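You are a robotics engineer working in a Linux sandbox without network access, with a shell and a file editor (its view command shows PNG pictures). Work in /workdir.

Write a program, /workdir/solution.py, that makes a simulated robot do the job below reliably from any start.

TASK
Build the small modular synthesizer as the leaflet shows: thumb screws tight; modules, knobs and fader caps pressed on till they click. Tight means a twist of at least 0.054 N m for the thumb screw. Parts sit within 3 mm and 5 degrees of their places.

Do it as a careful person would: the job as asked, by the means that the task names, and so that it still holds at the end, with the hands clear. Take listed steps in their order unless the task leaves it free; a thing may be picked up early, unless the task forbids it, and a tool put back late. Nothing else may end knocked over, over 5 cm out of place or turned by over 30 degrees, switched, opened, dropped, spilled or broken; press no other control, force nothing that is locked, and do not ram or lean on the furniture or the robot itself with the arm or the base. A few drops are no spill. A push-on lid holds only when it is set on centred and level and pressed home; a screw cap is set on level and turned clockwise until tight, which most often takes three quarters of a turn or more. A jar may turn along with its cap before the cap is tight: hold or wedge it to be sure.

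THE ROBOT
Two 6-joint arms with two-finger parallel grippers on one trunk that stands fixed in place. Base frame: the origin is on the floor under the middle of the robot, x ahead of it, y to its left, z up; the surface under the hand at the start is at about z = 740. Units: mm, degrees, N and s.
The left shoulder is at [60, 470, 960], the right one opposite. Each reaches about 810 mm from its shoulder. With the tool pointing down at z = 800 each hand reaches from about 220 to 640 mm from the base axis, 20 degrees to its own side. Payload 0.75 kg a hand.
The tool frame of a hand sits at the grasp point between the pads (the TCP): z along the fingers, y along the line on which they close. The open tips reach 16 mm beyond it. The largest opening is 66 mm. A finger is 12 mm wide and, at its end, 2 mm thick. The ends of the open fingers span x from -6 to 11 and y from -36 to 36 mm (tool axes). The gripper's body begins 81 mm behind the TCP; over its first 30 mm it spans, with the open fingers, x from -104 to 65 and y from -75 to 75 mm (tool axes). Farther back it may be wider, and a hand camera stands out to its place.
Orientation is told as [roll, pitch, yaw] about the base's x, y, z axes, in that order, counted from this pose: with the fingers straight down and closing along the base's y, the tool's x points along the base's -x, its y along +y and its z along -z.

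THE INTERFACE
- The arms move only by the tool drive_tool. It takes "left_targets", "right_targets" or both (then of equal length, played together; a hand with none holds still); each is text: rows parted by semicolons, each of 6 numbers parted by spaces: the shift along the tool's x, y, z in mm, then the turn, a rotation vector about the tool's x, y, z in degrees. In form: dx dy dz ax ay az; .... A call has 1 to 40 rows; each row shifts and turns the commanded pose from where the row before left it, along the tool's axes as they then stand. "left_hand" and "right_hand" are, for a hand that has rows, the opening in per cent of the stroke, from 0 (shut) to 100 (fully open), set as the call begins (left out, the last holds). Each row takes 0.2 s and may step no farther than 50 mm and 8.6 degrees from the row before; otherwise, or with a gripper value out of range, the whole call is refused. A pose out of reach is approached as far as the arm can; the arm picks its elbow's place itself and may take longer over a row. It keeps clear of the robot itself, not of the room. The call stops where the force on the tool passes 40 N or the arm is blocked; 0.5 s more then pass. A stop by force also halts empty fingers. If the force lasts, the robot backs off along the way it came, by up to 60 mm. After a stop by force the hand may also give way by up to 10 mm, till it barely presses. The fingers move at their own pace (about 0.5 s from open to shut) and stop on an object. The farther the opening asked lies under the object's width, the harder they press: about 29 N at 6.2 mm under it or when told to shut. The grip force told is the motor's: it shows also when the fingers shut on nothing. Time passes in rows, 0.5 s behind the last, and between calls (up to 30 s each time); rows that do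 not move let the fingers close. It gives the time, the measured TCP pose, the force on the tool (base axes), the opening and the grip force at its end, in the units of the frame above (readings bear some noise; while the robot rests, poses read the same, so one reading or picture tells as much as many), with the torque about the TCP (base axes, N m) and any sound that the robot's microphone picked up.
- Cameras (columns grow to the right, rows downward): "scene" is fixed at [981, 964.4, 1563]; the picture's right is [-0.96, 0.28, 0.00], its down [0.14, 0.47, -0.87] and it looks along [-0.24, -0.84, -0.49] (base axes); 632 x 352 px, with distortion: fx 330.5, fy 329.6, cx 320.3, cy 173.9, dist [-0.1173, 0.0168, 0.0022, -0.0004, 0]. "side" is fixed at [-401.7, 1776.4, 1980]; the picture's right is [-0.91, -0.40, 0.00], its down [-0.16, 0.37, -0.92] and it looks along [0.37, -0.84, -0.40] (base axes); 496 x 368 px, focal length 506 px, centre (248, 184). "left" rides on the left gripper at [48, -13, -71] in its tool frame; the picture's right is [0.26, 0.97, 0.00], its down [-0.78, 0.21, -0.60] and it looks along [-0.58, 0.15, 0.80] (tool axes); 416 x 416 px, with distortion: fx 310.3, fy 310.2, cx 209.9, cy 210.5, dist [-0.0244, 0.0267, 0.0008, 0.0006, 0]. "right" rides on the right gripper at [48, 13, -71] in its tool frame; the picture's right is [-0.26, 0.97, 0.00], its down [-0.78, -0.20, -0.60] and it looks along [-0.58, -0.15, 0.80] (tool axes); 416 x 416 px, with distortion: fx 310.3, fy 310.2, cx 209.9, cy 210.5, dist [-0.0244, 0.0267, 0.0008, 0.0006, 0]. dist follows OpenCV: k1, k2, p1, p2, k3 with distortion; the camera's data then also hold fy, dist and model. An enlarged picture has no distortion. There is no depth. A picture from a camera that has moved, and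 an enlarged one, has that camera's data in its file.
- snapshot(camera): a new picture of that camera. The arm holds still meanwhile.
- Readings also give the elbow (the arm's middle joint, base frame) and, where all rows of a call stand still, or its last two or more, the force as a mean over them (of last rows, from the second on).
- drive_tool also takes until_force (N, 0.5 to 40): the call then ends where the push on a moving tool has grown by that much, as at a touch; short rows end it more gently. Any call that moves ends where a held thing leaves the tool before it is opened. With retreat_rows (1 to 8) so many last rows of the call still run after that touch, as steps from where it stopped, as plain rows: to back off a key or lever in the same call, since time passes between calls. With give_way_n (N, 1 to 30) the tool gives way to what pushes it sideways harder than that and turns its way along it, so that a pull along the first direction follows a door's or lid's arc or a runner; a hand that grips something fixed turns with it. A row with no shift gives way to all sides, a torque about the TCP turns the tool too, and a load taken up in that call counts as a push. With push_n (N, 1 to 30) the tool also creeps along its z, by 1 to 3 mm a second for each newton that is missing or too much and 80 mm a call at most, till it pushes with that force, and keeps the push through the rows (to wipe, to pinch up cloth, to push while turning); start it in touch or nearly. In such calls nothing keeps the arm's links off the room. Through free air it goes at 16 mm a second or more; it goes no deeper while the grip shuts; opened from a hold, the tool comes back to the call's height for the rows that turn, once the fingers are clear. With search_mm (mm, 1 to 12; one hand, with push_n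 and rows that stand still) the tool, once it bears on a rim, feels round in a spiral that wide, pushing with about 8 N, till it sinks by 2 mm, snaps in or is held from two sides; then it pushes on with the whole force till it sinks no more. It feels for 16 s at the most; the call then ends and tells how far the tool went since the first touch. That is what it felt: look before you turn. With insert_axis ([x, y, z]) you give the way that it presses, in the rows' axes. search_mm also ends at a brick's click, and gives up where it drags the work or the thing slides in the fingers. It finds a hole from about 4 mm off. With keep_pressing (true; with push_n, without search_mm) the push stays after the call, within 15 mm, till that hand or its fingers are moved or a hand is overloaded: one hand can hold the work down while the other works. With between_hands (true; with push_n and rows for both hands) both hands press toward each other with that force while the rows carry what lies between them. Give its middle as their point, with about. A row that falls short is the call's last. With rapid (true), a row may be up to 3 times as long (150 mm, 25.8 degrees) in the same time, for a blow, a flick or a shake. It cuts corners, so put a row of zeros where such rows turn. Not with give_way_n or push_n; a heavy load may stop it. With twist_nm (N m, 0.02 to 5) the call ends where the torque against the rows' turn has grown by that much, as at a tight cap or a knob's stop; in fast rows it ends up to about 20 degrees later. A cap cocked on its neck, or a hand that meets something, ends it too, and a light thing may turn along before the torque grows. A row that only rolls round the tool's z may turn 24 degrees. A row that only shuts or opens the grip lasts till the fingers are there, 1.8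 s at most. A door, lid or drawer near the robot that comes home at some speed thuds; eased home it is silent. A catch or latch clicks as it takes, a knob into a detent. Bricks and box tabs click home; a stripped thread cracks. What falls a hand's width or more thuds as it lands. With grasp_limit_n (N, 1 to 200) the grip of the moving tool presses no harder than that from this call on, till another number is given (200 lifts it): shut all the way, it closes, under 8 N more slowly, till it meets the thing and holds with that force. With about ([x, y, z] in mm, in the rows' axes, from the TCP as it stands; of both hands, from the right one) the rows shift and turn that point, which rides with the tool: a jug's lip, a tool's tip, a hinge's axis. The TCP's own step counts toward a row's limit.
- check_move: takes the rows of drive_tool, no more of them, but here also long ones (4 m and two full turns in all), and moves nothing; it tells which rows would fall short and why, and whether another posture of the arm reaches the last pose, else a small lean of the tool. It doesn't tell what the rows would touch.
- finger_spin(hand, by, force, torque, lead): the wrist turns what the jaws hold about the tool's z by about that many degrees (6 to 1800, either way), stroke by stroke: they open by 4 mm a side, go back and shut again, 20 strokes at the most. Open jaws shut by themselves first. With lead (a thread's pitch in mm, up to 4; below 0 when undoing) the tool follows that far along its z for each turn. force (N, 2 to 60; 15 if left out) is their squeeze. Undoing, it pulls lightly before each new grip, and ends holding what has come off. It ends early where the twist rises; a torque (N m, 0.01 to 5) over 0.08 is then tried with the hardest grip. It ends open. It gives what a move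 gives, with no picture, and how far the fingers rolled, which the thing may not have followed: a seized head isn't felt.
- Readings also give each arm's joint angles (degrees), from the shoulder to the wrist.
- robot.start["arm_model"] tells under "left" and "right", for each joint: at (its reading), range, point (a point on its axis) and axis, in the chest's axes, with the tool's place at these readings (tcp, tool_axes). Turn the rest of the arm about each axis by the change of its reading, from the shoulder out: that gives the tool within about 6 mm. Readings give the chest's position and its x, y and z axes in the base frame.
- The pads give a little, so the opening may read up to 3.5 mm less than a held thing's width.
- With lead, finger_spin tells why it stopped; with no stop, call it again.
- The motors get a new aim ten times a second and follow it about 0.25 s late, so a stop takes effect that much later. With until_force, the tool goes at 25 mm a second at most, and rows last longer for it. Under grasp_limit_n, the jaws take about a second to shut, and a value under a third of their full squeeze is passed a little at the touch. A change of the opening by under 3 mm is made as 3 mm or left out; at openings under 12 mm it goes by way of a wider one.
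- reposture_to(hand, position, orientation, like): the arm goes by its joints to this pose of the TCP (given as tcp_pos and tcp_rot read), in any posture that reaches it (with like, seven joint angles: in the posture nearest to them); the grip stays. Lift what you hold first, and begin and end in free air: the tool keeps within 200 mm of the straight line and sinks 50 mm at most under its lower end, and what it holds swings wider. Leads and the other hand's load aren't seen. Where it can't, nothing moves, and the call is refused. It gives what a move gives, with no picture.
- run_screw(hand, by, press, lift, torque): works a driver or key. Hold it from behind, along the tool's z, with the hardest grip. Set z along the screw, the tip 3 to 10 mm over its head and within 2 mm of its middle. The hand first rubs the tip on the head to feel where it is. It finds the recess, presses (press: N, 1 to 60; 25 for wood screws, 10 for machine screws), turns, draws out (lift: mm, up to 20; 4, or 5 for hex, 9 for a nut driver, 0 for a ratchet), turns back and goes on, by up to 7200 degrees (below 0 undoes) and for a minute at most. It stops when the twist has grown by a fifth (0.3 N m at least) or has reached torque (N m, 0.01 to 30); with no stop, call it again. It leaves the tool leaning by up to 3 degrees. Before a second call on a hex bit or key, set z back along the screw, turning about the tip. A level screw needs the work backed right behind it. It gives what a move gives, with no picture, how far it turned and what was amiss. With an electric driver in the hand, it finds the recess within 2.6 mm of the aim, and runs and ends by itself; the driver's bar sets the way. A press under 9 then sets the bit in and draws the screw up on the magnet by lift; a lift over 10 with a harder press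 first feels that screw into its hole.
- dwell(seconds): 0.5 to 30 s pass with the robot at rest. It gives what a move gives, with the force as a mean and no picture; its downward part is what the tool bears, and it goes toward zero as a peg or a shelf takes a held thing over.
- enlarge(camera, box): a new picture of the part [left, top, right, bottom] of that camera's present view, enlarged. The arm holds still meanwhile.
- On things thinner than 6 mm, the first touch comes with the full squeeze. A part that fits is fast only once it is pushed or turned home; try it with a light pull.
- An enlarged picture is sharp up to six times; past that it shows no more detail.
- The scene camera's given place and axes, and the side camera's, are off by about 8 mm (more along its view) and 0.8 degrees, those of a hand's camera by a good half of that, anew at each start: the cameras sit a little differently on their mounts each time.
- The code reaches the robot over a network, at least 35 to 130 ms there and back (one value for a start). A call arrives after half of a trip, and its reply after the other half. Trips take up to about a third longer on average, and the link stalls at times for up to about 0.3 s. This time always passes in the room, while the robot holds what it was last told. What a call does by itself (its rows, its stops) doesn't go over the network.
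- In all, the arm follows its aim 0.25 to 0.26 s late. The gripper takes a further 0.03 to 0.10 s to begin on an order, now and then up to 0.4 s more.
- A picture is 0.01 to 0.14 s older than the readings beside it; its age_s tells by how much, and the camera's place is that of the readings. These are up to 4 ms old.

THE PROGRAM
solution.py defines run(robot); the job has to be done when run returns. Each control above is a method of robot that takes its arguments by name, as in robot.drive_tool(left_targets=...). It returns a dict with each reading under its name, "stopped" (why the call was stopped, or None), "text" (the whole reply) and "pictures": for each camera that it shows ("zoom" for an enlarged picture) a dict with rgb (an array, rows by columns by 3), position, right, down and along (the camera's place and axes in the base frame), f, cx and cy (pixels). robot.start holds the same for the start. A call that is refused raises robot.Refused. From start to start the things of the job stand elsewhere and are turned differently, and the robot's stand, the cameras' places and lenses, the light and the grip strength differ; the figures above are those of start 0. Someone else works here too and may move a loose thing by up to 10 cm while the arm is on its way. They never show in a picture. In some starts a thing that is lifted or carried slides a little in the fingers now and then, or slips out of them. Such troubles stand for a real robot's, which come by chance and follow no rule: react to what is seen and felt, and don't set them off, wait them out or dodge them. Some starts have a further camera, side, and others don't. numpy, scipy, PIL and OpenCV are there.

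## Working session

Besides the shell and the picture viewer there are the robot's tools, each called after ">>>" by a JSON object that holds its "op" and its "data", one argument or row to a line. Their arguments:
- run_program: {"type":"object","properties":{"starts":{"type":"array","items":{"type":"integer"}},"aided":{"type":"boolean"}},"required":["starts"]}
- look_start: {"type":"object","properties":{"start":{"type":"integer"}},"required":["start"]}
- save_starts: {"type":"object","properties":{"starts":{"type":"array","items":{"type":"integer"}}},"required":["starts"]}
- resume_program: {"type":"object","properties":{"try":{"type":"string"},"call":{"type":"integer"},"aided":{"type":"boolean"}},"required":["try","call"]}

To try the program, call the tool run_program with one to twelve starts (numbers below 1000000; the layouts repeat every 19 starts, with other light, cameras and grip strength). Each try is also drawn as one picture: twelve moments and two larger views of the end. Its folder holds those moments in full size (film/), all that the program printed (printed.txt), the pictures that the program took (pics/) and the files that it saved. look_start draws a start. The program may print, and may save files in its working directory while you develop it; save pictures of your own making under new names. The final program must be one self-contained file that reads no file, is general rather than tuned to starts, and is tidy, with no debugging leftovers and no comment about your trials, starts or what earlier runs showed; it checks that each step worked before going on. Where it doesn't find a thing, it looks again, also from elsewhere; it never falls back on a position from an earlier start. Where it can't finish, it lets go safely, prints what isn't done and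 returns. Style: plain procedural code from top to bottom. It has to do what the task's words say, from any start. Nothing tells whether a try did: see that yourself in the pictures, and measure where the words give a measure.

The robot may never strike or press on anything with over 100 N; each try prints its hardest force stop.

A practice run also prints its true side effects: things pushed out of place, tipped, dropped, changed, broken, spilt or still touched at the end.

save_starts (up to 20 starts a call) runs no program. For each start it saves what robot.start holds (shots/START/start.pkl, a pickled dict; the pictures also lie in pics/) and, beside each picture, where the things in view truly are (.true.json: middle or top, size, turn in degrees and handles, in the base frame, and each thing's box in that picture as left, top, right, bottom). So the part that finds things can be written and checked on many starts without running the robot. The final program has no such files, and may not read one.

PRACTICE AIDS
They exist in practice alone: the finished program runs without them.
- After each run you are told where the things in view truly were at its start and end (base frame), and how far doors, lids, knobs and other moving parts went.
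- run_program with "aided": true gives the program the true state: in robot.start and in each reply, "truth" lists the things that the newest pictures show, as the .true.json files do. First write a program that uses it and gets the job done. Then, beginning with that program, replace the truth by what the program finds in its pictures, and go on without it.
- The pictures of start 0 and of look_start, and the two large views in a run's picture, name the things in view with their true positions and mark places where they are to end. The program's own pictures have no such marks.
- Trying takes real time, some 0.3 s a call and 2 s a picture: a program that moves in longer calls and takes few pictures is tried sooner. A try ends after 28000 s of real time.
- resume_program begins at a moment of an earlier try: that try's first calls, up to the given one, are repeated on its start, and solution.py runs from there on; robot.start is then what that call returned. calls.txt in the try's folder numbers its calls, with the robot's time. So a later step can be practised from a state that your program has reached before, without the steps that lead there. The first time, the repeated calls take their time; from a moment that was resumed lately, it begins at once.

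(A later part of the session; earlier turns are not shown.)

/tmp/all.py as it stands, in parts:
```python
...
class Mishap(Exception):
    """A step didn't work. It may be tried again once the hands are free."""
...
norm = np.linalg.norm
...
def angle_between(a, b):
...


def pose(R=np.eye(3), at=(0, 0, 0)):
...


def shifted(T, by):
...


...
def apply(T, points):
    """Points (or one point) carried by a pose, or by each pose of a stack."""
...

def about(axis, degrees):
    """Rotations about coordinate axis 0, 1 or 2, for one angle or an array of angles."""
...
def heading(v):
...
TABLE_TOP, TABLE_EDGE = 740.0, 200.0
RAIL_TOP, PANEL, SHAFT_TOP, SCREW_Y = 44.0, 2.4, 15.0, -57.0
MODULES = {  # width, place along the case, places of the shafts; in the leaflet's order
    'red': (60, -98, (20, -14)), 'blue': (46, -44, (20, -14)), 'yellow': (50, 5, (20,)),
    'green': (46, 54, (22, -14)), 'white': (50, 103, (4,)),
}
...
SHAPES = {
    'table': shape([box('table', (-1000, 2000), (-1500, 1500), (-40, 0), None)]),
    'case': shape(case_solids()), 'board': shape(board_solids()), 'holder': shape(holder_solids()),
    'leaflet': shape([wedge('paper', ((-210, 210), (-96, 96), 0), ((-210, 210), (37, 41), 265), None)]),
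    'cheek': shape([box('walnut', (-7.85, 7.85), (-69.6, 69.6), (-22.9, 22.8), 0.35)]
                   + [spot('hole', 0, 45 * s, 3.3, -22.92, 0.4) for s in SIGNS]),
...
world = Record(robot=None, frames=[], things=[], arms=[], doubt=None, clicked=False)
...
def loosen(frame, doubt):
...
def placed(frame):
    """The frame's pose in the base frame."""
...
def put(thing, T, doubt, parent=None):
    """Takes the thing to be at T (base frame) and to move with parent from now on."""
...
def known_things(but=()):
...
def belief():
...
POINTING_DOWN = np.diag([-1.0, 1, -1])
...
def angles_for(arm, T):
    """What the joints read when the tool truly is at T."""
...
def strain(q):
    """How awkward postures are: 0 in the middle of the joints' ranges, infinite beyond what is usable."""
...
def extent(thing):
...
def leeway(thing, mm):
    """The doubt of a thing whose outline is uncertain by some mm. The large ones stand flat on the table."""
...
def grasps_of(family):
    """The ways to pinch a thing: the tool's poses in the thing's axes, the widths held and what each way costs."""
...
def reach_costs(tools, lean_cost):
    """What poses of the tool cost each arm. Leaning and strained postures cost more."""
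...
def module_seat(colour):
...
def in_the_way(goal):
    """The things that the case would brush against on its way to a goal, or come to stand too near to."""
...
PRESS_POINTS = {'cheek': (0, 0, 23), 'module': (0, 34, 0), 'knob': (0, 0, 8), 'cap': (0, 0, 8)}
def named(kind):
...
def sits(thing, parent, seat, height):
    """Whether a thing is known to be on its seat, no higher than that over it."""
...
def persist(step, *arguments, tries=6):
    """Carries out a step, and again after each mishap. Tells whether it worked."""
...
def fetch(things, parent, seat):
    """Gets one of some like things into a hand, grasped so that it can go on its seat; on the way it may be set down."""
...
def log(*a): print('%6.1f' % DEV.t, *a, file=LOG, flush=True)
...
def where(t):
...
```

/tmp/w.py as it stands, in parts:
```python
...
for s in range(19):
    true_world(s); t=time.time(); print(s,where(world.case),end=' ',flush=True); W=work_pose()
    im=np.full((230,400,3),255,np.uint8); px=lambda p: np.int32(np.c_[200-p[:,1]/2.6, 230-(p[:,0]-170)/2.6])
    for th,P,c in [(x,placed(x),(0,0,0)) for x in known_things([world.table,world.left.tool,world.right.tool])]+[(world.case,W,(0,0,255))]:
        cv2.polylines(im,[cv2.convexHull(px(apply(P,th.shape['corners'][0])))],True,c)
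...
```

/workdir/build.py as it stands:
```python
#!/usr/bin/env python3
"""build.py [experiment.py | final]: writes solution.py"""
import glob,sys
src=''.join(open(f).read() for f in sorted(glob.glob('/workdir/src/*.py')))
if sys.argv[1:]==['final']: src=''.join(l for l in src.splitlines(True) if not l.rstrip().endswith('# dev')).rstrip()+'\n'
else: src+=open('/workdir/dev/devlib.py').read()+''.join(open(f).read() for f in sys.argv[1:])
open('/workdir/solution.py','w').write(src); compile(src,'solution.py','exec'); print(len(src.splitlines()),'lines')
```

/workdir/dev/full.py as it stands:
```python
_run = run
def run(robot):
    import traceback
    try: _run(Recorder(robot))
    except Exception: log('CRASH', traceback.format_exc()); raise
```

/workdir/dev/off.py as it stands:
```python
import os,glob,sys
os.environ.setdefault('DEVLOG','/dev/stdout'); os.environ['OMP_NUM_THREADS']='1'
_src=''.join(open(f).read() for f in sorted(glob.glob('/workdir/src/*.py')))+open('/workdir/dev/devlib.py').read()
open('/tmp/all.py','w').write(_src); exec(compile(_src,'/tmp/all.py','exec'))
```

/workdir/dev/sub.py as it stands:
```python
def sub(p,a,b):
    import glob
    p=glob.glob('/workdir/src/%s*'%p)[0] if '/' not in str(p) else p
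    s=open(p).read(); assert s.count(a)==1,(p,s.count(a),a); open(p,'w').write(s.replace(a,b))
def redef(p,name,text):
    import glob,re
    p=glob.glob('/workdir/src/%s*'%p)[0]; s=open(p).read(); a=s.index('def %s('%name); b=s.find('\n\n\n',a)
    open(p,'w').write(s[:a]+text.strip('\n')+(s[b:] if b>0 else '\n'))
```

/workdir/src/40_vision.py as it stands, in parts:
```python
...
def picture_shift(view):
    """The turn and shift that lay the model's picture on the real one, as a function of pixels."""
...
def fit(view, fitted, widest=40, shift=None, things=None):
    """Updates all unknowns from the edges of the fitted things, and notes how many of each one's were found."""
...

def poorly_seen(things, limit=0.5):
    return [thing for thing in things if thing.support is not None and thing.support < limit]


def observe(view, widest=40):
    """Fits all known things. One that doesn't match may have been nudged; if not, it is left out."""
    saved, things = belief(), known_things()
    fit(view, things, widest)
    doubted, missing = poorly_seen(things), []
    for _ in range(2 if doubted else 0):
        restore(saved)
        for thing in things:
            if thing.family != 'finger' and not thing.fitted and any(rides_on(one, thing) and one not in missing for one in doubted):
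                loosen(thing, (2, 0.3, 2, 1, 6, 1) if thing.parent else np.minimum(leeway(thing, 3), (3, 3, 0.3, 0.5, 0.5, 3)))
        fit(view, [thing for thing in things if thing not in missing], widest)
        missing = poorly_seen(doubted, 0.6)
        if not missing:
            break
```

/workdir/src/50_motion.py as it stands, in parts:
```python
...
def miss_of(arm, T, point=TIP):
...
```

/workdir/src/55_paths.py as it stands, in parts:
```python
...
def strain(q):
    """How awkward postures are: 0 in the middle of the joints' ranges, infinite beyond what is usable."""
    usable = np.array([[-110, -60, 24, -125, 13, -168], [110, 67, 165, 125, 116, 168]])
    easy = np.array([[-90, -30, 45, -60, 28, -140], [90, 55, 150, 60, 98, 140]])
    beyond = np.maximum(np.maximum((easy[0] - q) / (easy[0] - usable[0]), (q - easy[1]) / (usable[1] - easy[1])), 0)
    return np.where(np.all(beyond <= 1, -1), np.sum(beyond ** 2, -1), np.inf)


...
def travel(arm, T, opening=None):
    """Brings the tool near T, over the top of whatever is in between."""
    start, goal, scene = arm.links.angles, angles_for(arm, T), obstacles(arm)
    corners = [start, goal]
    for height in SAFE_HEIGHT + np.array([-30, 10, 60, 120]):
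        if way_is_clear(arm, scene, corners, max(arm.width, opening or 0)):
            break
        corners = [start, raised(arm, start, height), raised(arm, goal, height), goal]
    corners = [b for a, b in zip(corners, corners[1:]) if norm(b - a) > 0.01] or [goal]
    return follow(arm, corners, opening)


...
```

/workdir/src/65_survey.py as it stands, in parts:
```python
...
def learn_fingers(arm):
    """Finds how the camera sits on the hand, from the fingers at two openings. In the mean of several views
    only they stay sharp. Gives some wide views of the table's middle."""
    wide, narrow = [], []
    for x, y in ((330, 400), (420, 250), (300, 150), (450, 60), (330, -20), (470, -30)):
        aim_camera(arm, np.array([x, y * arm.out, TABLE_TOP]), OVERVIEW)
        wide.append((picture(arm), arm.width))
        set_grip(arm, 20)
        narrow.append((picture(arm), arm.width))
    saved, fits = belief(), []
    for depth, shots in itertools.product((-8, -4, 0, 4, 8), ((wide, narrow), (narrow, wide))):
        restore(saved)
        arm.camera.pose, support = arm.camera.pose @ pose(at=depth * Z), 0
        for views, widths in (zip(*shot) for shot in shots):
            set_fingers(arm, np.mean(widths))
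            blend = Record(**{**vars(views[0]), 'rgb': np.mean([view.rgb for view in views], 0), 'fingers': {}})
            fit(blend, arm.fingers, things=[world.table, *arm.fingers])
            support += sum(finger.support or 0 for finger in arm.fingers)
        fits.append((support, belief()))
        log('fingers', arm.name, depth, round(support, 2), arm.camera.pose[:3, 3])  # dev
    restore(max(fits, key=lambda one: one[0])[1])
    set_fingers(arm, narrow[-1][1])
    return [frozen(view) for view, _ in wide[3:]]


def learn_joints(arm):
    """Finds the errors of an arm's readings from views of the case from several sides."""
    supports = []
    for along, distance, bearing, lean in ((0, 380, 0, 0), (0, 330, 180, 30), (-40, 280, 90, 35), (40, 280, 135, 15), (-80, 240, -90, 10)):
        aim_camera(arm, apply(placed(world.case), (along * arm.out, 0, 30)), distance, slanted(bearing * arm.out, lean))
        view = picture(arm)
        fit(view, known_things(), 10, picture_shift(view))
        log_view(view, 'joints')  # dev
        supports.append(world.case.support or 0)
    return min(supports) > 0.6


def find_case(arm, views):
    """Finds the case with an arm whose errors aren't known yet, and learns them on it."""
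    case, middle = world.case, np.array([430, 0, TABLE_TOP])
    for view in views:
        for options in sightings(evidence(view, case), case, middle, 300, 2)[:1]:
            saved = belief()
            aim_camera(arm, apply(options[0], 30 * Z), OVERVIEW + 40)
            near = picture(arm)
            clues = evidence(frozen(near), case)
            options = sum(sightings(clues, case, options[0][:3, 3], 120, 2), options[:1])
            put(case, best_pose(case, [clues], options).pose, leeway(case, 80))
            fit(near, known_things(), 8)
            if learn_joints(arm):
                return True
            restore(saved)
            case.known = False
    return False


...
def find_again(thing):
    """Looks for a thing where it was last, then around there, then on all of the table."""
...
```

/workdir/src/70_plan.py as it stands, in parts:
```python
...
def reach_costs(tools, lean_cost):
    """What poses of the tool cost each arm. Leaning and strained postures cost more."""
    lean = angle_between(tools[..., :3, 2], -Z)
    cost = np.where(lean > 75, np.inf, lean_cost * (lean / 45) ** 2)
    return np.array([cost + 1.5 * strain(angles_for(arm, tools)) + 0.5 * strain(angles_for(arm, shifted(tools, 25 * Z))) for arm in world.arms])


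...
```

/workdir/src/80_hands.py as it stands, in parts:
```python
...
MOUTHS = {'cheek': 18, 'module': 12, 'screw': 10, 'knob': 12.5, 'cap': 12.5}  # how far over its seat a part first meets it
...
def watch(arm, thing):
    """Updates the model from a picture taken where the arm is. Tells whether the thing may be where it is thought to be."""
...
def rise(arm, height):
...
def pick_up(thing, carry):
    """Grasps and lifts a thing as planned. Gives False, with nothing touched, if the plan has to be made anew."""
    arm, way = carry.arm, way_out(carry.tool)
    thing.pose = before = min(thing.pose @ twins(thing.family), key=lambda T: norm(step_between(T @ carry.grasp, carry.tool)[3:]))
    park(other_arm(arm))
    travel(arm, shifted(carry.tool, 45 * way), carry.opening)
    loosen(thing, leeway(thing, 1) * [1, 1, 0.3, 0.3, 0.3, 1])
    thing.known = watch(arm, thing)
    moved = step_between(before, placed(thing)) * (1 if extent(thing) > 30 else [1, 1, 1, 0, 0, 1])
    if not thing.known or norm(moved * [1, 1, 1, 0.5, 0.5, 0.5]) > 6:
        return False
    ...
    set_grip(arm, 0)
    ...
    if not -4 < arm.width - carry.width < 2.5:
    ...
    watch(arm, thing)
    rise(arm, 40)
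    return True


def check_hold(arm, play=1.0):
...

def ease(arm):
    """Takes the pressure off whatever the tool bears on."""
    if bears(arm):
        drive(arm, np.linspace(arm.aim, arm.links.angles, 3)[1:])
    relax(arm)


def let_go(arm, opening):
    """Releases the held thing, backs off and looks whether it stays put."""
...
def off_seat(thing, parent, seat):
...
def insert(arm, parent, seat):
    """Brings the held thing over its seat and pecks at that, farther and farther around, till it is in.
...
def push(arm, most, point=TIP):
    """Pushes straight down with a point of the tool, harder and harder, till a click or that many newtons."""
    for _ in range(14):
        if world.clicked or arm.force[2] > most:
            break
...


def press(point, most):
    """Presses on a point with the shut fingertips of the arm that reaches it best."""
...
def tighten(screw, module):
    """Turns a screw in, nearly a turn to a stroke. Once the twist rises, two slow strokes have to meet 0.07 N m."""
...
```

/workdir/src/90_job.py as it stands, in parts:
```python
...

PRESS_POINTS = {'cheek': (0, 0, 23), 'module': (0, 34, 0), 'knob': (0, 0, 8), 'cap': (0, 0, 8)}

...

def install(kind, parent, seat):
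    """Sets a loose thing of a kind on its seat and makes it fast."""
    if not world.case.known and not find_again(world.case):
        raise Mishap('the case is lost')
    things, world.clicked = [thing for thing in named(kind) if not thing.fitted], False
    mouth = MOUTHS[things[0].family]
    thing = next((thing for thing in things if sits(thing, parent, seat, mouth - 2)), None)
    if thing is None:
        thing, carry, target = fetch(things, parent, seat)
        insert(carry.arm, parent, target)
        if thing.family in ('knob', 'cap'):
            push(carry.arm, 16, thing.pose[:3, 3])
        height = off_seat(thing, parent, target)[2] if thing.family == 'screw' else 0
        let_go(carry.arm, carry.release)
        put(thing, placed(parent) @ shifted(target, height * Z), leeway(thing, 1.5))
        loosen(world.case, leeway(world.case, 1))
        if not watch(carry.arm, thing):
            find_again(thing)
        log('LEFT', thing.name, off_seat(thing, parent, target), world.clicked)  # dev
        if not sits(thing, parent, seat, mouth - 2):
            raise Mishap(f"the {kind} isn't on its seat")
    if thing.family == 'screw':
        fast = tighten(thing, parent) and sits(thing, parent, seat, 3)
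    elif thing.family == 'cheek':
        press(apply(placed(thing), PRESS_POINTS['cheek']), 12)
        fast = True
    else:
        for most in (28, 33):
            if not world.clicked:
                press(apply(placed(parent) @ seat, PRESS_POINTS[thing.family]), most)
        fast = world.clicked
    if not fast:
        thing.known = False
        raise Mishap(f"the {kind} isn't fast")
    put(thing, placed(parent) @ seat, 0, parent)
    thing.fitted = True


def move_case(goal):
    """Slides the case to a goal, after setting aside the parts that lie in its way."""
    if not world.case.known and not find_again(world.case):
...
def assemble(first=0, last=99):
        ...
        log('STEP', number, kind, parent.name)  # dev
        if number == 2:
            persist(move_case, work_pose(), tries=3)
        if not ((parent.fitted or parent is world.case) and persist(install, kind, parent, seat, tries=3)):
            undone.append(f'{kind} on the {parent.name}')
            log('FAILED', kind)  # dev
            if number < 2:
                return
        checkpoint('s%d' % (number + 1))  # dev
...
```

View /workdir/v/a.png

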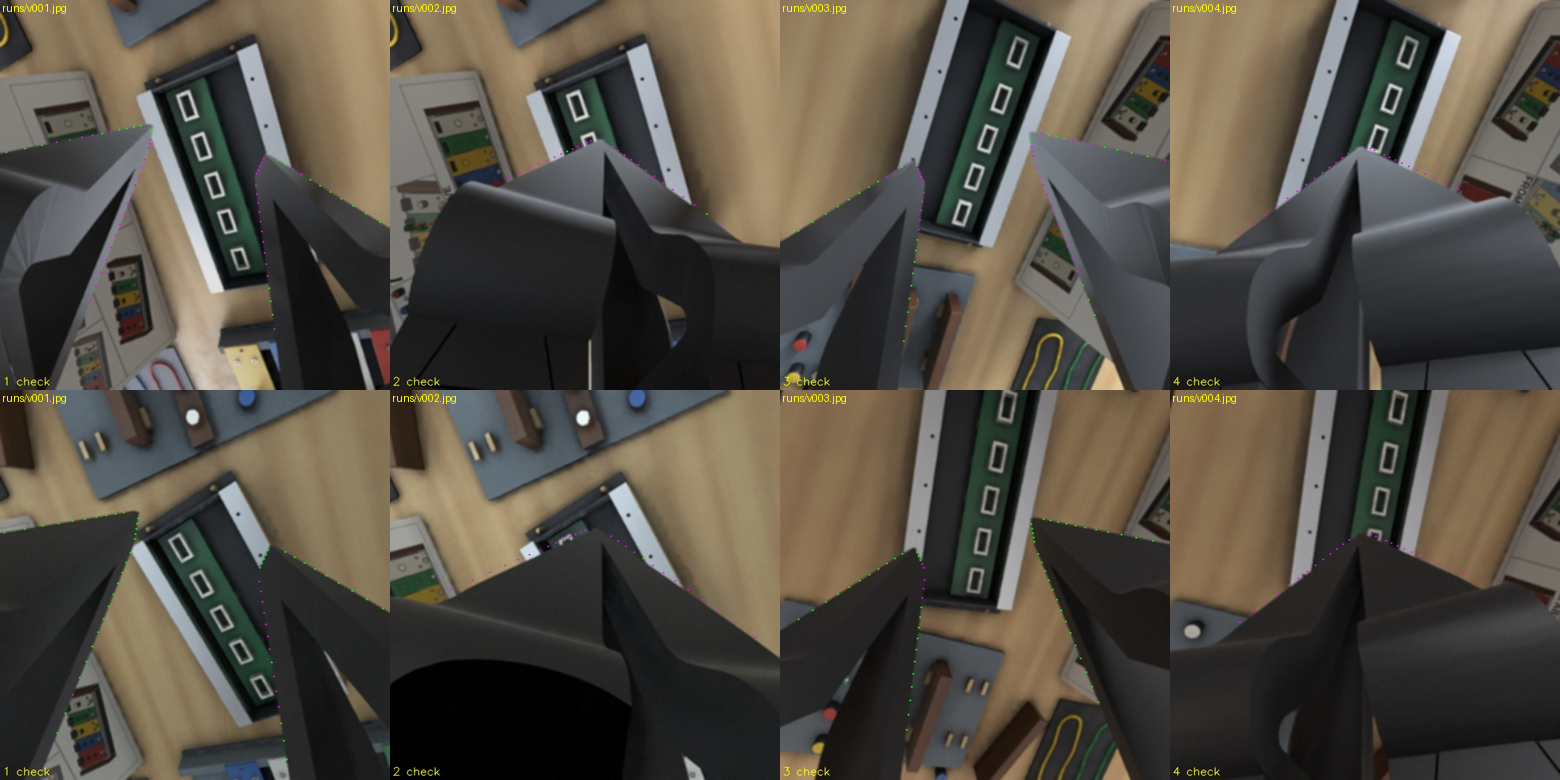

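```bash
cd /workdir; python3 - <<'E'
exec(open('dev/sub.py').read())
sub('65',"for depth, shots in itertools.product((-8, -4, 0, 4, 8), ((wide, narrow), (narrow, wide))):","for depth in (-7, 0, 7):")
sub('65',"(zip(*shot) for shot in shots)","(zip(*narrow), zip(*wide))")
sub('65',"fit(view, known_things(), 10, picture_shift(view))","fit(view, landmarks(), 10, picture_shift(view))")
sub('65',"fit(near, known_things(), 8)","fit(near, [case], 8)")
sub('40',"def poorly_seen",'''def landmarks():
    return [thing for thing in known_things() if thing.family != 'finger']


def poorly_seen''')
sub('40',"""    saved, things = belief(), known_things()
    fit(view""","""    saved, things = belief(), landmarks()
    fit(view""")
sub('40',"thing.family != 'finger' and not thing.fitted","not thing.fitted")
sub('55',"""    corners = [start, goal]
""","""    if np.isnan(goal[2]):
        raise Mishap('a place is out of reach')
    corners = [start, goal]
""")
sub('70',"0.5 * strain(angles_for(arm, shifted(tools, 25 * Z)))","0.5 * strain(angles_for(arm, shifted(tools, 40 * Z)))")
sub('55',"easy = np.array([[-90, -30, 45,","easy = np.array([[-90, -30, 55,")
redef('75','work_pose','''
def work_pose(family):
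    """A pose of the case in which the arms easily reach the seats of the modules or else those of the small parts,
    with little to clear away first. The arm on whose side these lie is preferred."""
    here = placed(world.case)
    steps = np.array(list(itertools.product(range(-300, 101, 15), range(-200, 201, 20), range(-40, 41, 10))))
    poses = pose(about(2, steps[:, 2]) @ here[:3, :3], here[:3, 3] + steps * [1, 1, 0])
    costs = norm(steps * [1, 1, 5], axis=1) / 250 + steps.any(1)
    fair = (apply(poses, SHAPES['case']['corners'][0])[..., 0].min(1) > TABLE_EDGE) | ~steps.any(1)
    poses, costs = poses[fair], costs[fair]
    for colour, (_, _, shafts) in MODULES.items():
        seats = poses[:, None] @ module_seat(colour)
        if family == 'module':
            costs += np.minimum(reach_costs(seats @ grasps_of(family).poses, 12)[0].min(1), 30)
        else:
            left, right = reach_costs(seats @ pose(POINTING_DOWN, [(0, y, 25) for y in (SCREW_Y, *shafts)]), 0)
            costs += np.minimum(np.minimum(left + 0.7, right), 30).sum(1)
    best = np.inf, here
    for k in np.argsort(costs):
        if costs[k] < best[0]:
            cost = costs[k] + sum(np.inf if extent(thing) > 30 else 4 for thing in in_the_way(poses[k]))
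            best = min(best, (cost, poses[k]), key=lambda one: one[0])
    log('work pose', best[0], best[1][:3, 3], heading(best[1][:3, 0]), [where(t) for t in in_the_way(best[1])])  # dev
    return best[1]
''')
sub('80',"if world.clicked or arm.force[2] > most:","if world.clicked or arm.force[2] > most or norm(arm.force) > most + 3:")
sub('80',"""    rise(arm, 40)
    return True
""","""    rise(arm, 40)
    world.clicked = False
    return True
""")
sub('80',"""of the arm that reaches it best.\"\"\"""","""of the arm that reaches it best. Tells how far over it they ended.\"\"\"""")
sub('80',"""    ease(arm)
    rise(arm, 40)

""","""    height = -miss_of(arm, T)[2]
    ease(arm)
    rise(arm, 40)
    return height

""")
sub('90',"PRESS_POINTS = {'cheek': (0, 0, 23), 'module': (0, 34, 0), 'knob': (0, 0, 8), 'cap': (0, 0, 8)}","PRESS_POINTS = {'cheek': (0, 0, 23), 'module': (0, 3, 0), 'white module': (0, 18, 0), 'knob': (0, 0, 8), 'cap': (0, 0, 8)}")
redef('90','install','''
def install(kind, parent, seat):
    """Sets a loose thing of a kind on its seat and makes it fast."""
    if not world.case.known and not find_again(world.case):
        raise Mishap('the case is lost')
    things = [thing for thing in named(kind) if not thing.fitted]
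    mouth = MOUTHS[things[0].family]
    for thing in things:
        if not thing.known:
            find_again(thing)
    thing = next((thing for thing in things if sits(thing, parent, seat, mouth - 2)), None)
    if thing is None:
        thing, carry, target = fetch(things, parent, seat)
        insert(carry.arm, parent, target)
        if thing.family in ('knob', 'cap'):
            push(carry.arm, 16, thing.pose[:3, 3])
        let_go(carry.arm, carry.release)
        put(thing, placed(parent) @ shifted(target, 5 * Z * (kind == 'screw')), leeway(thing, 1), parent)
        loosen(world.case, leeway(world.case, 1))
        seen = watch(carry.arm, thing)
        log('LEFT', thing.name, off_seat(thing, parent, target), world.clicked)  # dev
        put(thing, placed(thing), leeway(thing, 1))
        if not (seen and sits(thing, parent, seat, mouth - 2)) and not (find_again(thing) and sits(thing, parent, seat, mouth - 2)):
            raise Mishap(f"the {kind} isn't on its seat")
    point = PRESS_POINTS.get(kind, PRESS_POINTS.get(thing.family))
    if kind == 'screw':
        fast = tighten(thing, parent) and sits(thing, parent, seat, 3)
    elif kind == 'cheek':
        fast = press(apply(placed(parent) @ seat, point), 12) < 4
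    else:
        for most in (30, 33):
            if not world.clicked:
                press(apply(placed(parent) @ seat, point), most)
        fast = world.clicked
    if not fast:
        thing.known = False
        raise Mishap(f"the {kind} isn't fast")
    put(thing, placed(parent) @ seat, 0, parent)
    thing.fitted = True
''')
sub('90',"""        if number == 2:
            persist(move_case, work_pose(), tries=3)
""","""        for _ in range(2 if number in (2, 7) else 0):
            persist(move_case, work_pose(kind.split()[-1]), tries=3)
""")
sub('90',"""            if number < 2:
""","""            if number < 2 or len(undone) > 2:
""")
E
sed -i "s/W=work_pose()/W=work_pose('module'); H=placed(world.case); put(world.case,W,0); W=work_pose('module'); put(world.case,W,0); V=work_pose('screw'); put(world.case,H,0)/; s/+\[(world.case,W,(0,0,255))\]/+[(world.case,W,(0,0,255)),(world.case,V,(0,160,0))]/" /tmp/w.py; python3 /tmp/w.py | sed 's/.*work pose//' | awk '{printf "%s%s", $0, (NR%3?" |":"\n")}' | sed -E 's/(\.[0-9])[0-9]+/\1/g'; python3 build.py dev/full.py
```

```text
 1.7 [306.  81. 740.] -102.0 [] | 0.0 [306.  81. 740.] -102.0 [] | 4.8 [321.  21. 740.] -72.0 []
 1.9 [294.  75. 740.] -98.0 [] | 0.1 [294.  75. 740.] -98.0 [] | 4.3 [324.  15. 740.] -67.9 []
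 2.0 [295.  95. 740.] -94.0 [] | 0.0 [295.  95. 740.] -94.0 [] | 4.4 [310.  15. 740.] -74.0 []
 2.3 [276.  33. 740.] -90.0 [] | 0.7 [276.  33. 740.] -90.0 [] | 2.3 [321. -27. 740.] -70.0 []
 5.7 [281. -16. 740.] -93.0 [] | 4.0 [281. -16. 740.] -93.0 [] | 1.5 [326. -76. 740.] -73.0 []
 1.5 [316. 103. 740.] -80.0 [] | 0.0 [316. 103. 740.] -80.0 [] | 6.3 [331.  63. 740.] -80.0 []
 1.4 [338. 118. 740.] -84.0 [] | 0.0 [338. 118. 740.] -84.0 [] | 6.9 [323.  78. 740.] -74.0 []
 1.7 [283.  78. 740.] -91.0 [] | 0.0 [283.  78. 740.] -91.0 [] | 5.1 [313.  18. 740.] -81.0 []
 1.5 [298.  83. 740.] -99.0 [] | 0.0 [298.  83. 740.] -99.0 [] | 5.0 [328.  23. 740.] -69.0 []
 1.4 [402. 164. 740.] -87.0 [] | 0.0 [402. 164. 740.] -87.0 [] | 8.6 [312. 124. 740.] -76.9 []
 1.2 [390. 164. 740.] -91.0 [] | 0.0 [390. 164. 740.] -91.0 [] | 8.8 [315. 124. 740.] -71.0 []
 1.5 [340. 107. 740.] -104.0 [] | 0.0 [340. 107. 740.] -104.0 [] | 6.6 [310.  67. 740.] -74.0 []
 1.6 [315. 103. 740.] -82.0 [] | 0.0 [315. 103. 740.] -82.0 [] | 4.5 [315.  23. 740.] -72.0 []
 6.4 [284. -21. 740.] -90.0 [] | 4.8 [284. -21. 740.] -90.0 [] | 1.5 [329. -81. 740.] -70.0 []
 3.1 [384.  72. 740.] -156.0 [] | 1.3 [384.  72. 740.] -156.0 [] | 2.0 [ 354. -108.  740.] -176.0 []
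 11.6 [287. -48. 740.] -93.0 [] | 9.6 [287. -48. 740.] -93.0 [] | 1.4 [317. -68. 740.] -73.0 []
 2.8 [288.  30. 740.] -97.0 [] | 0.9 [288.  30. 740.] -97.0 [] | 3.3 [333. -10. 740.] -67.0 []
 3.3 [360.  49. 740.] -137.0 [] | 1.4 [360.  49. 740.] -137.0 [] | 2.3 [ 360. -111.  740.] -176.9 []
 1.7 [318. 104. 740.] -91.0 [] | 0.0 [318. 104. 740.] -91.0 [] | 6.5 [333.  64. 740.] -81.0 []
4.1 |1920 lines
```

```bash
cd /workdir; python3 - <<'E'
exec(open('dev/sub.py').read())
s=open('src/75_case.py').read(); a=s.index("    steps = np.array(list(itertools.product(range(-300"); b=s.index("    for colour, (_, _, shafts)")
open('src/75_case.py','w').write(s[:a]+'''    places = np.array(list(itertools.product(range(268, 500, 14), range(-200, 221, 15), range(-130, -49, 8))))
    poses = pose(about(2, places[:, 2]), places * [1, 1, 0] + TABLE_TOP * Z)
    poses = np.r_[[here], poses[apply(poses, SHAPES['case']['corners'][0])[..., 0].min(1) > TABLE_EDGE - 3]]
    costs = np.hypot(norm((poses - here)[:, :3, 3], axis=1), 5 * angle_between(poses[:, :3, 0], here[:3, 0])) / 250
    costs[1:] += 1
'''+s[b:])
E
python3 /tmp/w.py | sed 's/.*work pose//' | awk '{printf "%s%s", $0, (NR%3?" |":"\n")}' | sed -E 's/(\.[0-9])[0-9]+/\1/g' | sed -n '5p;14,16p'; python3 build.py dev/full.py
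```

```text
 5.1 [296.  -5. 740.] -82.0 [] | 3.4 [296.  -5. 740.] -82.0 [] | 1.3 [310. -65. 740.] -74.0 []
 5.4 [268. -20. 740.] -90.0 [] | 3.7 [268. -20. 740.] -90.0 [] | 1.4 [310. -65. 740.] -74.0 []
 3.7 [296.  25. 740.] -82.0 [] | 1.9 [296.  25. 740.] -82.0 [] | 2.2 [324. -20. 740.] -66.0 []
 10.8 [268. -50. 740.] -90.0 [] | 8.7 [268. -50. 740.] -90.0 [] | 1.4 [310. -80. 740.] -74.0 []
1920 lines
```

>>> {"op": "run_program", "data": {
  "starts": [19,23,26],
  "aided": true
}}

```text
start 19: the program ran to its end; ended at 2776 s after 2058 calls; force stops 0; side effects: none; picture: runs/025_start19/film.png
truly, at the start (base frame, mm): small synthesizer case middle [456.0, 41.0, 762.0], turned -92.0 degrees; walnut cheek middle [438.0, -255.0, 772.0], turned 0.0 degrees; walnut cheek middle [498.0, -255.0, 772.0], turned 0.0 degrees; oscillator module middle [329.0, 330.0, 773.0], turned 0.0 degrees; filter module middle [462.0, 330.0, 773.0], turned 0.0 degrees; envelope module middle [526.0, 330.0, 773.0], turned 0.0 degrees; mixer module middle [260.0, 330.0, 773.0], turned 0.0 degrees; output module middle [398.0, 330.0, 773.0], turned 0.0 degrees; thumb screw middle [408.0, -211.0, 755.0], turned 62.0 degrees; thumb screw middle [352.0, -325.0, 755.0], turned 138.0 degrees; thumb screw middle [375.0, -255.0, 763.0], turned -90.0 degrees; thumb screw middle [375.0, -291.0, 763.0], turned -90.0 degrees; thumb screw middle [406.0, -294.0, 755.0], turned 37.0 degrees; red topped knob middle [265.0, -230.0, 757.0], turned -90.0 degrees; red topped knob middle [320.0, -280.0, 757.0], turned -90.0 degrees; blue topped knob middle [339.0, -368.0, 748.0], turned 80.0 degrees
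truly, at the end (base frame, mm): small synthesizer case middle [448.0, 41.0, 762.0], turned -93.0 degrees; walnut cheek middle [442.0, -99.0, 771.0], turned 87.0 degrees; walnut cheek middle [455.0, 181.0, 771.0], turned -93.0 degrees; oscillator module middle [452.0, 138.0, 783.0], turned -92.0 degrees; filter module middle [450.0, 85.0, 783.0], turned -93.0 degrees; envelope module middle [448.0, 36.0, 783.0], turned -93.0 degrees; mixer module middle [446.0, -13.0, 783.0], turned -93.0 degrees; output module middle [443.0, -62.0, 783.0], turned -93.0 degrees; thumb screw middle [391.0, 39.0, 788.0], turned 24.0 degrees; thumb screw middle [396.0, 141.0, 788.0], turned -78.0 degrees; thumb screw middle [393.0, 87.0, 788.0], turned -71.0 degrees; thumb screw middle [389.0, -10.0, 788.0], turned -40.0 degrees; red topped knob middle [472.0, 138.0, 797.0], turned -160.0 degrees; red topped knob middle [438.0, 139.0, 797.0], turned -147.0 degrees; blue topped knob middle [436.0, 85.0, 797.0], turned -113.0 degrees; blue topped knob middle [470.0, 84.0, 797.0], turned -72.0 degrees
Mishap: the screw can't be turned the right way
Mishap: no screw can be found and grasped
Mishap: the screw can't be turned the right way
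Mishap: no screw can be found and grasped
Mishap: no screw can be found and grasped
The synthesizer is built.

start 23: the program ran to its end; ended at 2194 s after 1572 calls; force stops 2, the hardest at 40 N; side effects: none; picture: runs/025_start23/film.png
truly, at the start (base frame, mm): small synthesizer case middle [446.0, -76.0, 762.0], turned -93.0 degrees; walnut cheek middle [438.0, -355.0, 772.0], turned 0.0 degrees; walnut cheek middle [568.0, -396.0, 763.0], turned -149.0 degrees; oscillator module middle [334.0, 240.0, 773.0], turned 8.0 degrees; filter module middle [466.0, 258.0, 773.0], turned 8.0 degrees; envelope module middle [529.0, 267.0, 773.0], turned 8.0 degrees; mixer module middle [266.0, 230.0, 773.0], turned 8.0 degrees; output module middle [403.0, 249.0, 773.0], turned 8.0 degrees; thumb screw middle [375.0, -283.0, 763.0], turned -90.0 degrees; thumb screw middle [375.0, -319.0, 763.0], turned -90.0 degrees; thumb screw middle [375.0, -355.0, 763.0], turned -90.0 degrees; thumb screw middle [375.0, -391.0, 763.0], turned -90.0 degrees; thumb screw middle [375.0, -427.0, 763.0], turned -90.0 degrees; red topped knob middle [330.0, -384.0, 757.0], turned 152.0 degrees; blue topped knob middle [265.0, -430.0, 757.0], turned -90.0 degrees; blue topped knob middle [320.0, -280.0, 757.0], turned -90.0 degrees
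truly, at the end (base frame, mm): small synthesizer case middle [337.0, -68.0, 762.0], turned -74.0 degrees; walnut cheek middle [375.0, -203.0, 771.0], turned -75.0 degrees; walnut cheek middle [300.0, 67.0, 771.0], turned 106.0 degrees; oscillator module middle [311.0, 26.0, 783.0], turned -74.0 degrees; filter module middle [325.0, -26.0, 783.0], turned -74.0 degrees; envelope module middle [338.0, -73.0, 783.0], turned -74.0 degrees; mixer module middle [351.0, -120.0, 783.0], turned -74.0 degrees; output module middle [365.0, -167.0, 783.0], turned -75.0 degrees; thumb screw middle [270.0, -41.0, 788.0], turned 15.0 degrees; thumb screw middle [250.0, -203.0, 746.0], turned -129.0 degrees; knob board middle [373.0, -357.0, 750.0], turned -90.0 degrees; module holder middle [400.0, 249.0, 757.0], turned 8.0 degrees; red plug middle [671.0, 386.0, 751.0], turned 0.0 degrees; red plug middle [711.0, 386.0, 751.0], turned 0.0 degrees
Mishap: the red module slipped out of the fingers
Mishap: the white module slipped out of the fingers
Mishap: the screw is not between the fingers
Mishap: the screw is not between the fingers
Mishap: the screw is not between the fingers
Mishap: the screw isn't on its seat
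Mishap: the screw isn't on its seat
Mishap: stopped in row 3 (right hand): the force on the tool passed its limit at 40 N (the readings are from after the stop); the commanded pose is now the measured one
Mishap: stopped in row 2 (right hand): the force on the tool passed its limit at 40 N (the readings are from after the stop); the commanded pose is now the measured one
Mishap: the grasp of the screw failed
Mishap: the screw doesn't go in
Mishap: the grasp of the screw failed

start 26: the program ran to its end; ended at 2232 s after 1650 calls; force stops 0; side effects: none; picture: runs/025_start26/film.png
truly, at the start (base frame, mm): small synthesizer case middle [433.0, 38.0, 762.0], turned -81.0 degrees; walnut cheek middle [438.0, -255.0, 772.0], turned 0.0 degrees; walnut cheek middle [598.0, -295.0, 751.0], turned 0.0 degrees; oscillator module middle [337.0, 329.0, 773.0], turned 5.0 degrees; filter module middle [470.0, 340.0, 773.0], turned 5.0 degrees; envelope module middle [592.0, 367.0, 763.0], turned 155.0 degrees; mixer module middle [268.0, 324.0, 773.0], turned 5.0 degrees; output module middle [406.0, 335.0, 773.0], turned 5.0 degrees; thumb screw middle [405.0, -305.0, 755.0], turned -3.0 degrees; thumb screw middle [375.0, -219.0, 763.0], turned -90.0 degrees; thumb screw middle [375.0, -255.0, 763.0], turned -90.0 degrees; thumb screw middle [375.0, -291.0, 763.0], turned -90.0 degrees; thumb screw middle [348.0, -172.0, 755.0], turned 146.0 degrees; red topped knob middle [320.0, -280.0, 757.0], turned -90.0 degrees; yellow topped knob middle [320.0, -330.0, 757.0], turned -90.0 degrees; knob board middle [380.0, -255.0, 750.0], turned -90.0 degrees
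truly, at the end (base frame, mm): small synthesizer case middle [429.0, 35.0, 762.0], turned -80.0 degrees; walnut cheek middle [453.0, -103.0, 771.0], turned -80.0 degrees; walnut cheek middle [405.0, 174.0, 771.0], turned 100.0 degrees; oscillator module middle [412.0, 132.0, 783.0], turned -80.0 degrees; filter module middle [422.0, 79.0, 783.0], turned -80.0 degrees; envelope module middle [430.0, 30.0, 783.0], turned -79.0 degrees; mixer module middle [438.0, -18.0, 783.0], turned -80.0 degrees; output module middle [447.0, -66.0, 783.0], turned -80.0 degrees; thumb screw middle [365.0, 69.0, 788.0], turned -130.0 degrees; thumb screw middle [374.0, 21.0, 788.0], turned -58.0 degrees; thumb screw middle [382.0, -27.0, 788.0], turned 48.0 degrees; red topped knob middle [432.0, 135.0, 797.0], turned -70.0 degrees; red topped knob middle [399.0, 129.0, 797.0], turned 136.0 degrees; blue topped knob middle [408.0, 76.0, 797.0], turned -93.0 degrees; blue topped knob middle [441.0, 82.0, 797.0], turned -132.0 degrees; yellow topped knob middle [450.0, 34.0, 797.0], turned -129.0 degrees
Mishap: the cap isn't on its seat
The synthesizer is built.
```

```bash
cd /workdir; for s in 19 23 26; do echo == $s; dev/lg 025_start$s 'STEP|MISHAP|FAILED' 150; done
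```

```text
== 19
 281.8 STEP 0 cheek case
 335.7 STEP 1 cheek case
 425.8 STEP 2 red module case
 515.3 STEP 3 blue module case
 562.8 STEP 4 yellow module case
 606.8 STEP 5 green module case
 650.6 STEP 6 white module case
 692.7 STEP 7 screw red module
 896.0 STEP 8 screw blue module
1041.3 STEP 9 screw yellow module
1222.3 MISHAP the screw can't be turned the right way
1331.1 MISHAP no screw can be found and grasped
1588.9 STEP 10 screw green module
1770.4 MISHAP the screw can't be turned the right way
1916.2 STEP 11 screw white module
1916.2 MISHAP no screw can be found and grasped
2020.7 MISHAP no screw can be found and grasped
2345.6 STEP 12 red knob red module
2404.8 STEP 13 red knob red module
2441.3 STEP 14 blue knob blue module
2476.1 STEP 15 blue knob blue module
2515.7 STEP 16 yellow knob yellow module
2553.5 STEP 17 white knob white module
2600.0 STEP 18 cap green module
2655.9 STEP 19 cap green module
== 23
 376.4 STEP 0 cheek case
 434.6 STEP 1 cheek case
 511.7 STEP 2 red module case
 598.9 MISHAP the red module slipped out of the fingers
 651.2 STEP 3 blue module case
 692.9 STEP 4 yellow module case
 733.7 STEP 5 green module case
 780.1 STEP 6 white module case
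 794.0 MISHAP the white module slipped out of the fingers
 858.6 STEP 7 screw red module
1037.5 STEP 8 screw blue module
1171.8 STEP 9 screw yellow module
1300.7 MISHAP the screw is not between the fingers
1314.9 MISHAP the screw is not between the fingers
1329.2 MISHAP the screw is not between the fingers
1333.9 FAILED screw
1333.9 STEP 10 screw green module
1511.8 MISHAP the screw isn't on its seat
1654.1 MISHAP the screw isn't on its seat
1668.3 MISHAP stopped in row 3 (right hand): the force on the tool passed its limit at 40 N (the readings are from after the stop); the commanded pose
1672.4 MISHAP stopped in row 2 (right hand): the force on the tool passed its limit at 40 N (the readings are from after the stop); the commanded pose
1672.4 FAILED screw
1672.4 STEP 11 screw white module
1943.2 MISHAP the grasp of the screw failed
2143.3 MISHAP the screw doesn't go in
2189.2 MISHAP the grasp of the screw failed
2193.6 FAILED screw
== 26
 261.8 STEP 0 cheek case
 308.3 STEP 1 cheek case
 488.4 STEP 2 red module case
 570.5 STEP 3 blue module case
 612.1 STEP 4 yellow module case
 661.8 STEP 5 green module case
 707.6 STEP 6 white module case
 751.9 STEP 7 screw red module
 961.1 STEP 8 screw blue module
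1110.3 STEP 9 screw yellow module
1264.8 STEP 10 screw green module
1550.6 STEP 11 screw white module
1712.4 STEP 12 red knob red module
1768.5 STEP 13 red knob red module
1802.1 STEP 14 blue knob blue module
1867.6 STEP 15 blue knob blue module
1930.8 STEP 16 yellow knob yellow module
1964.0 STEP 17 white knob white module
2011.2 STEP 18 cap green module
2054.9 MISHAP the cap isn't on its seat
2087.9 STEP 19 cap green module
```

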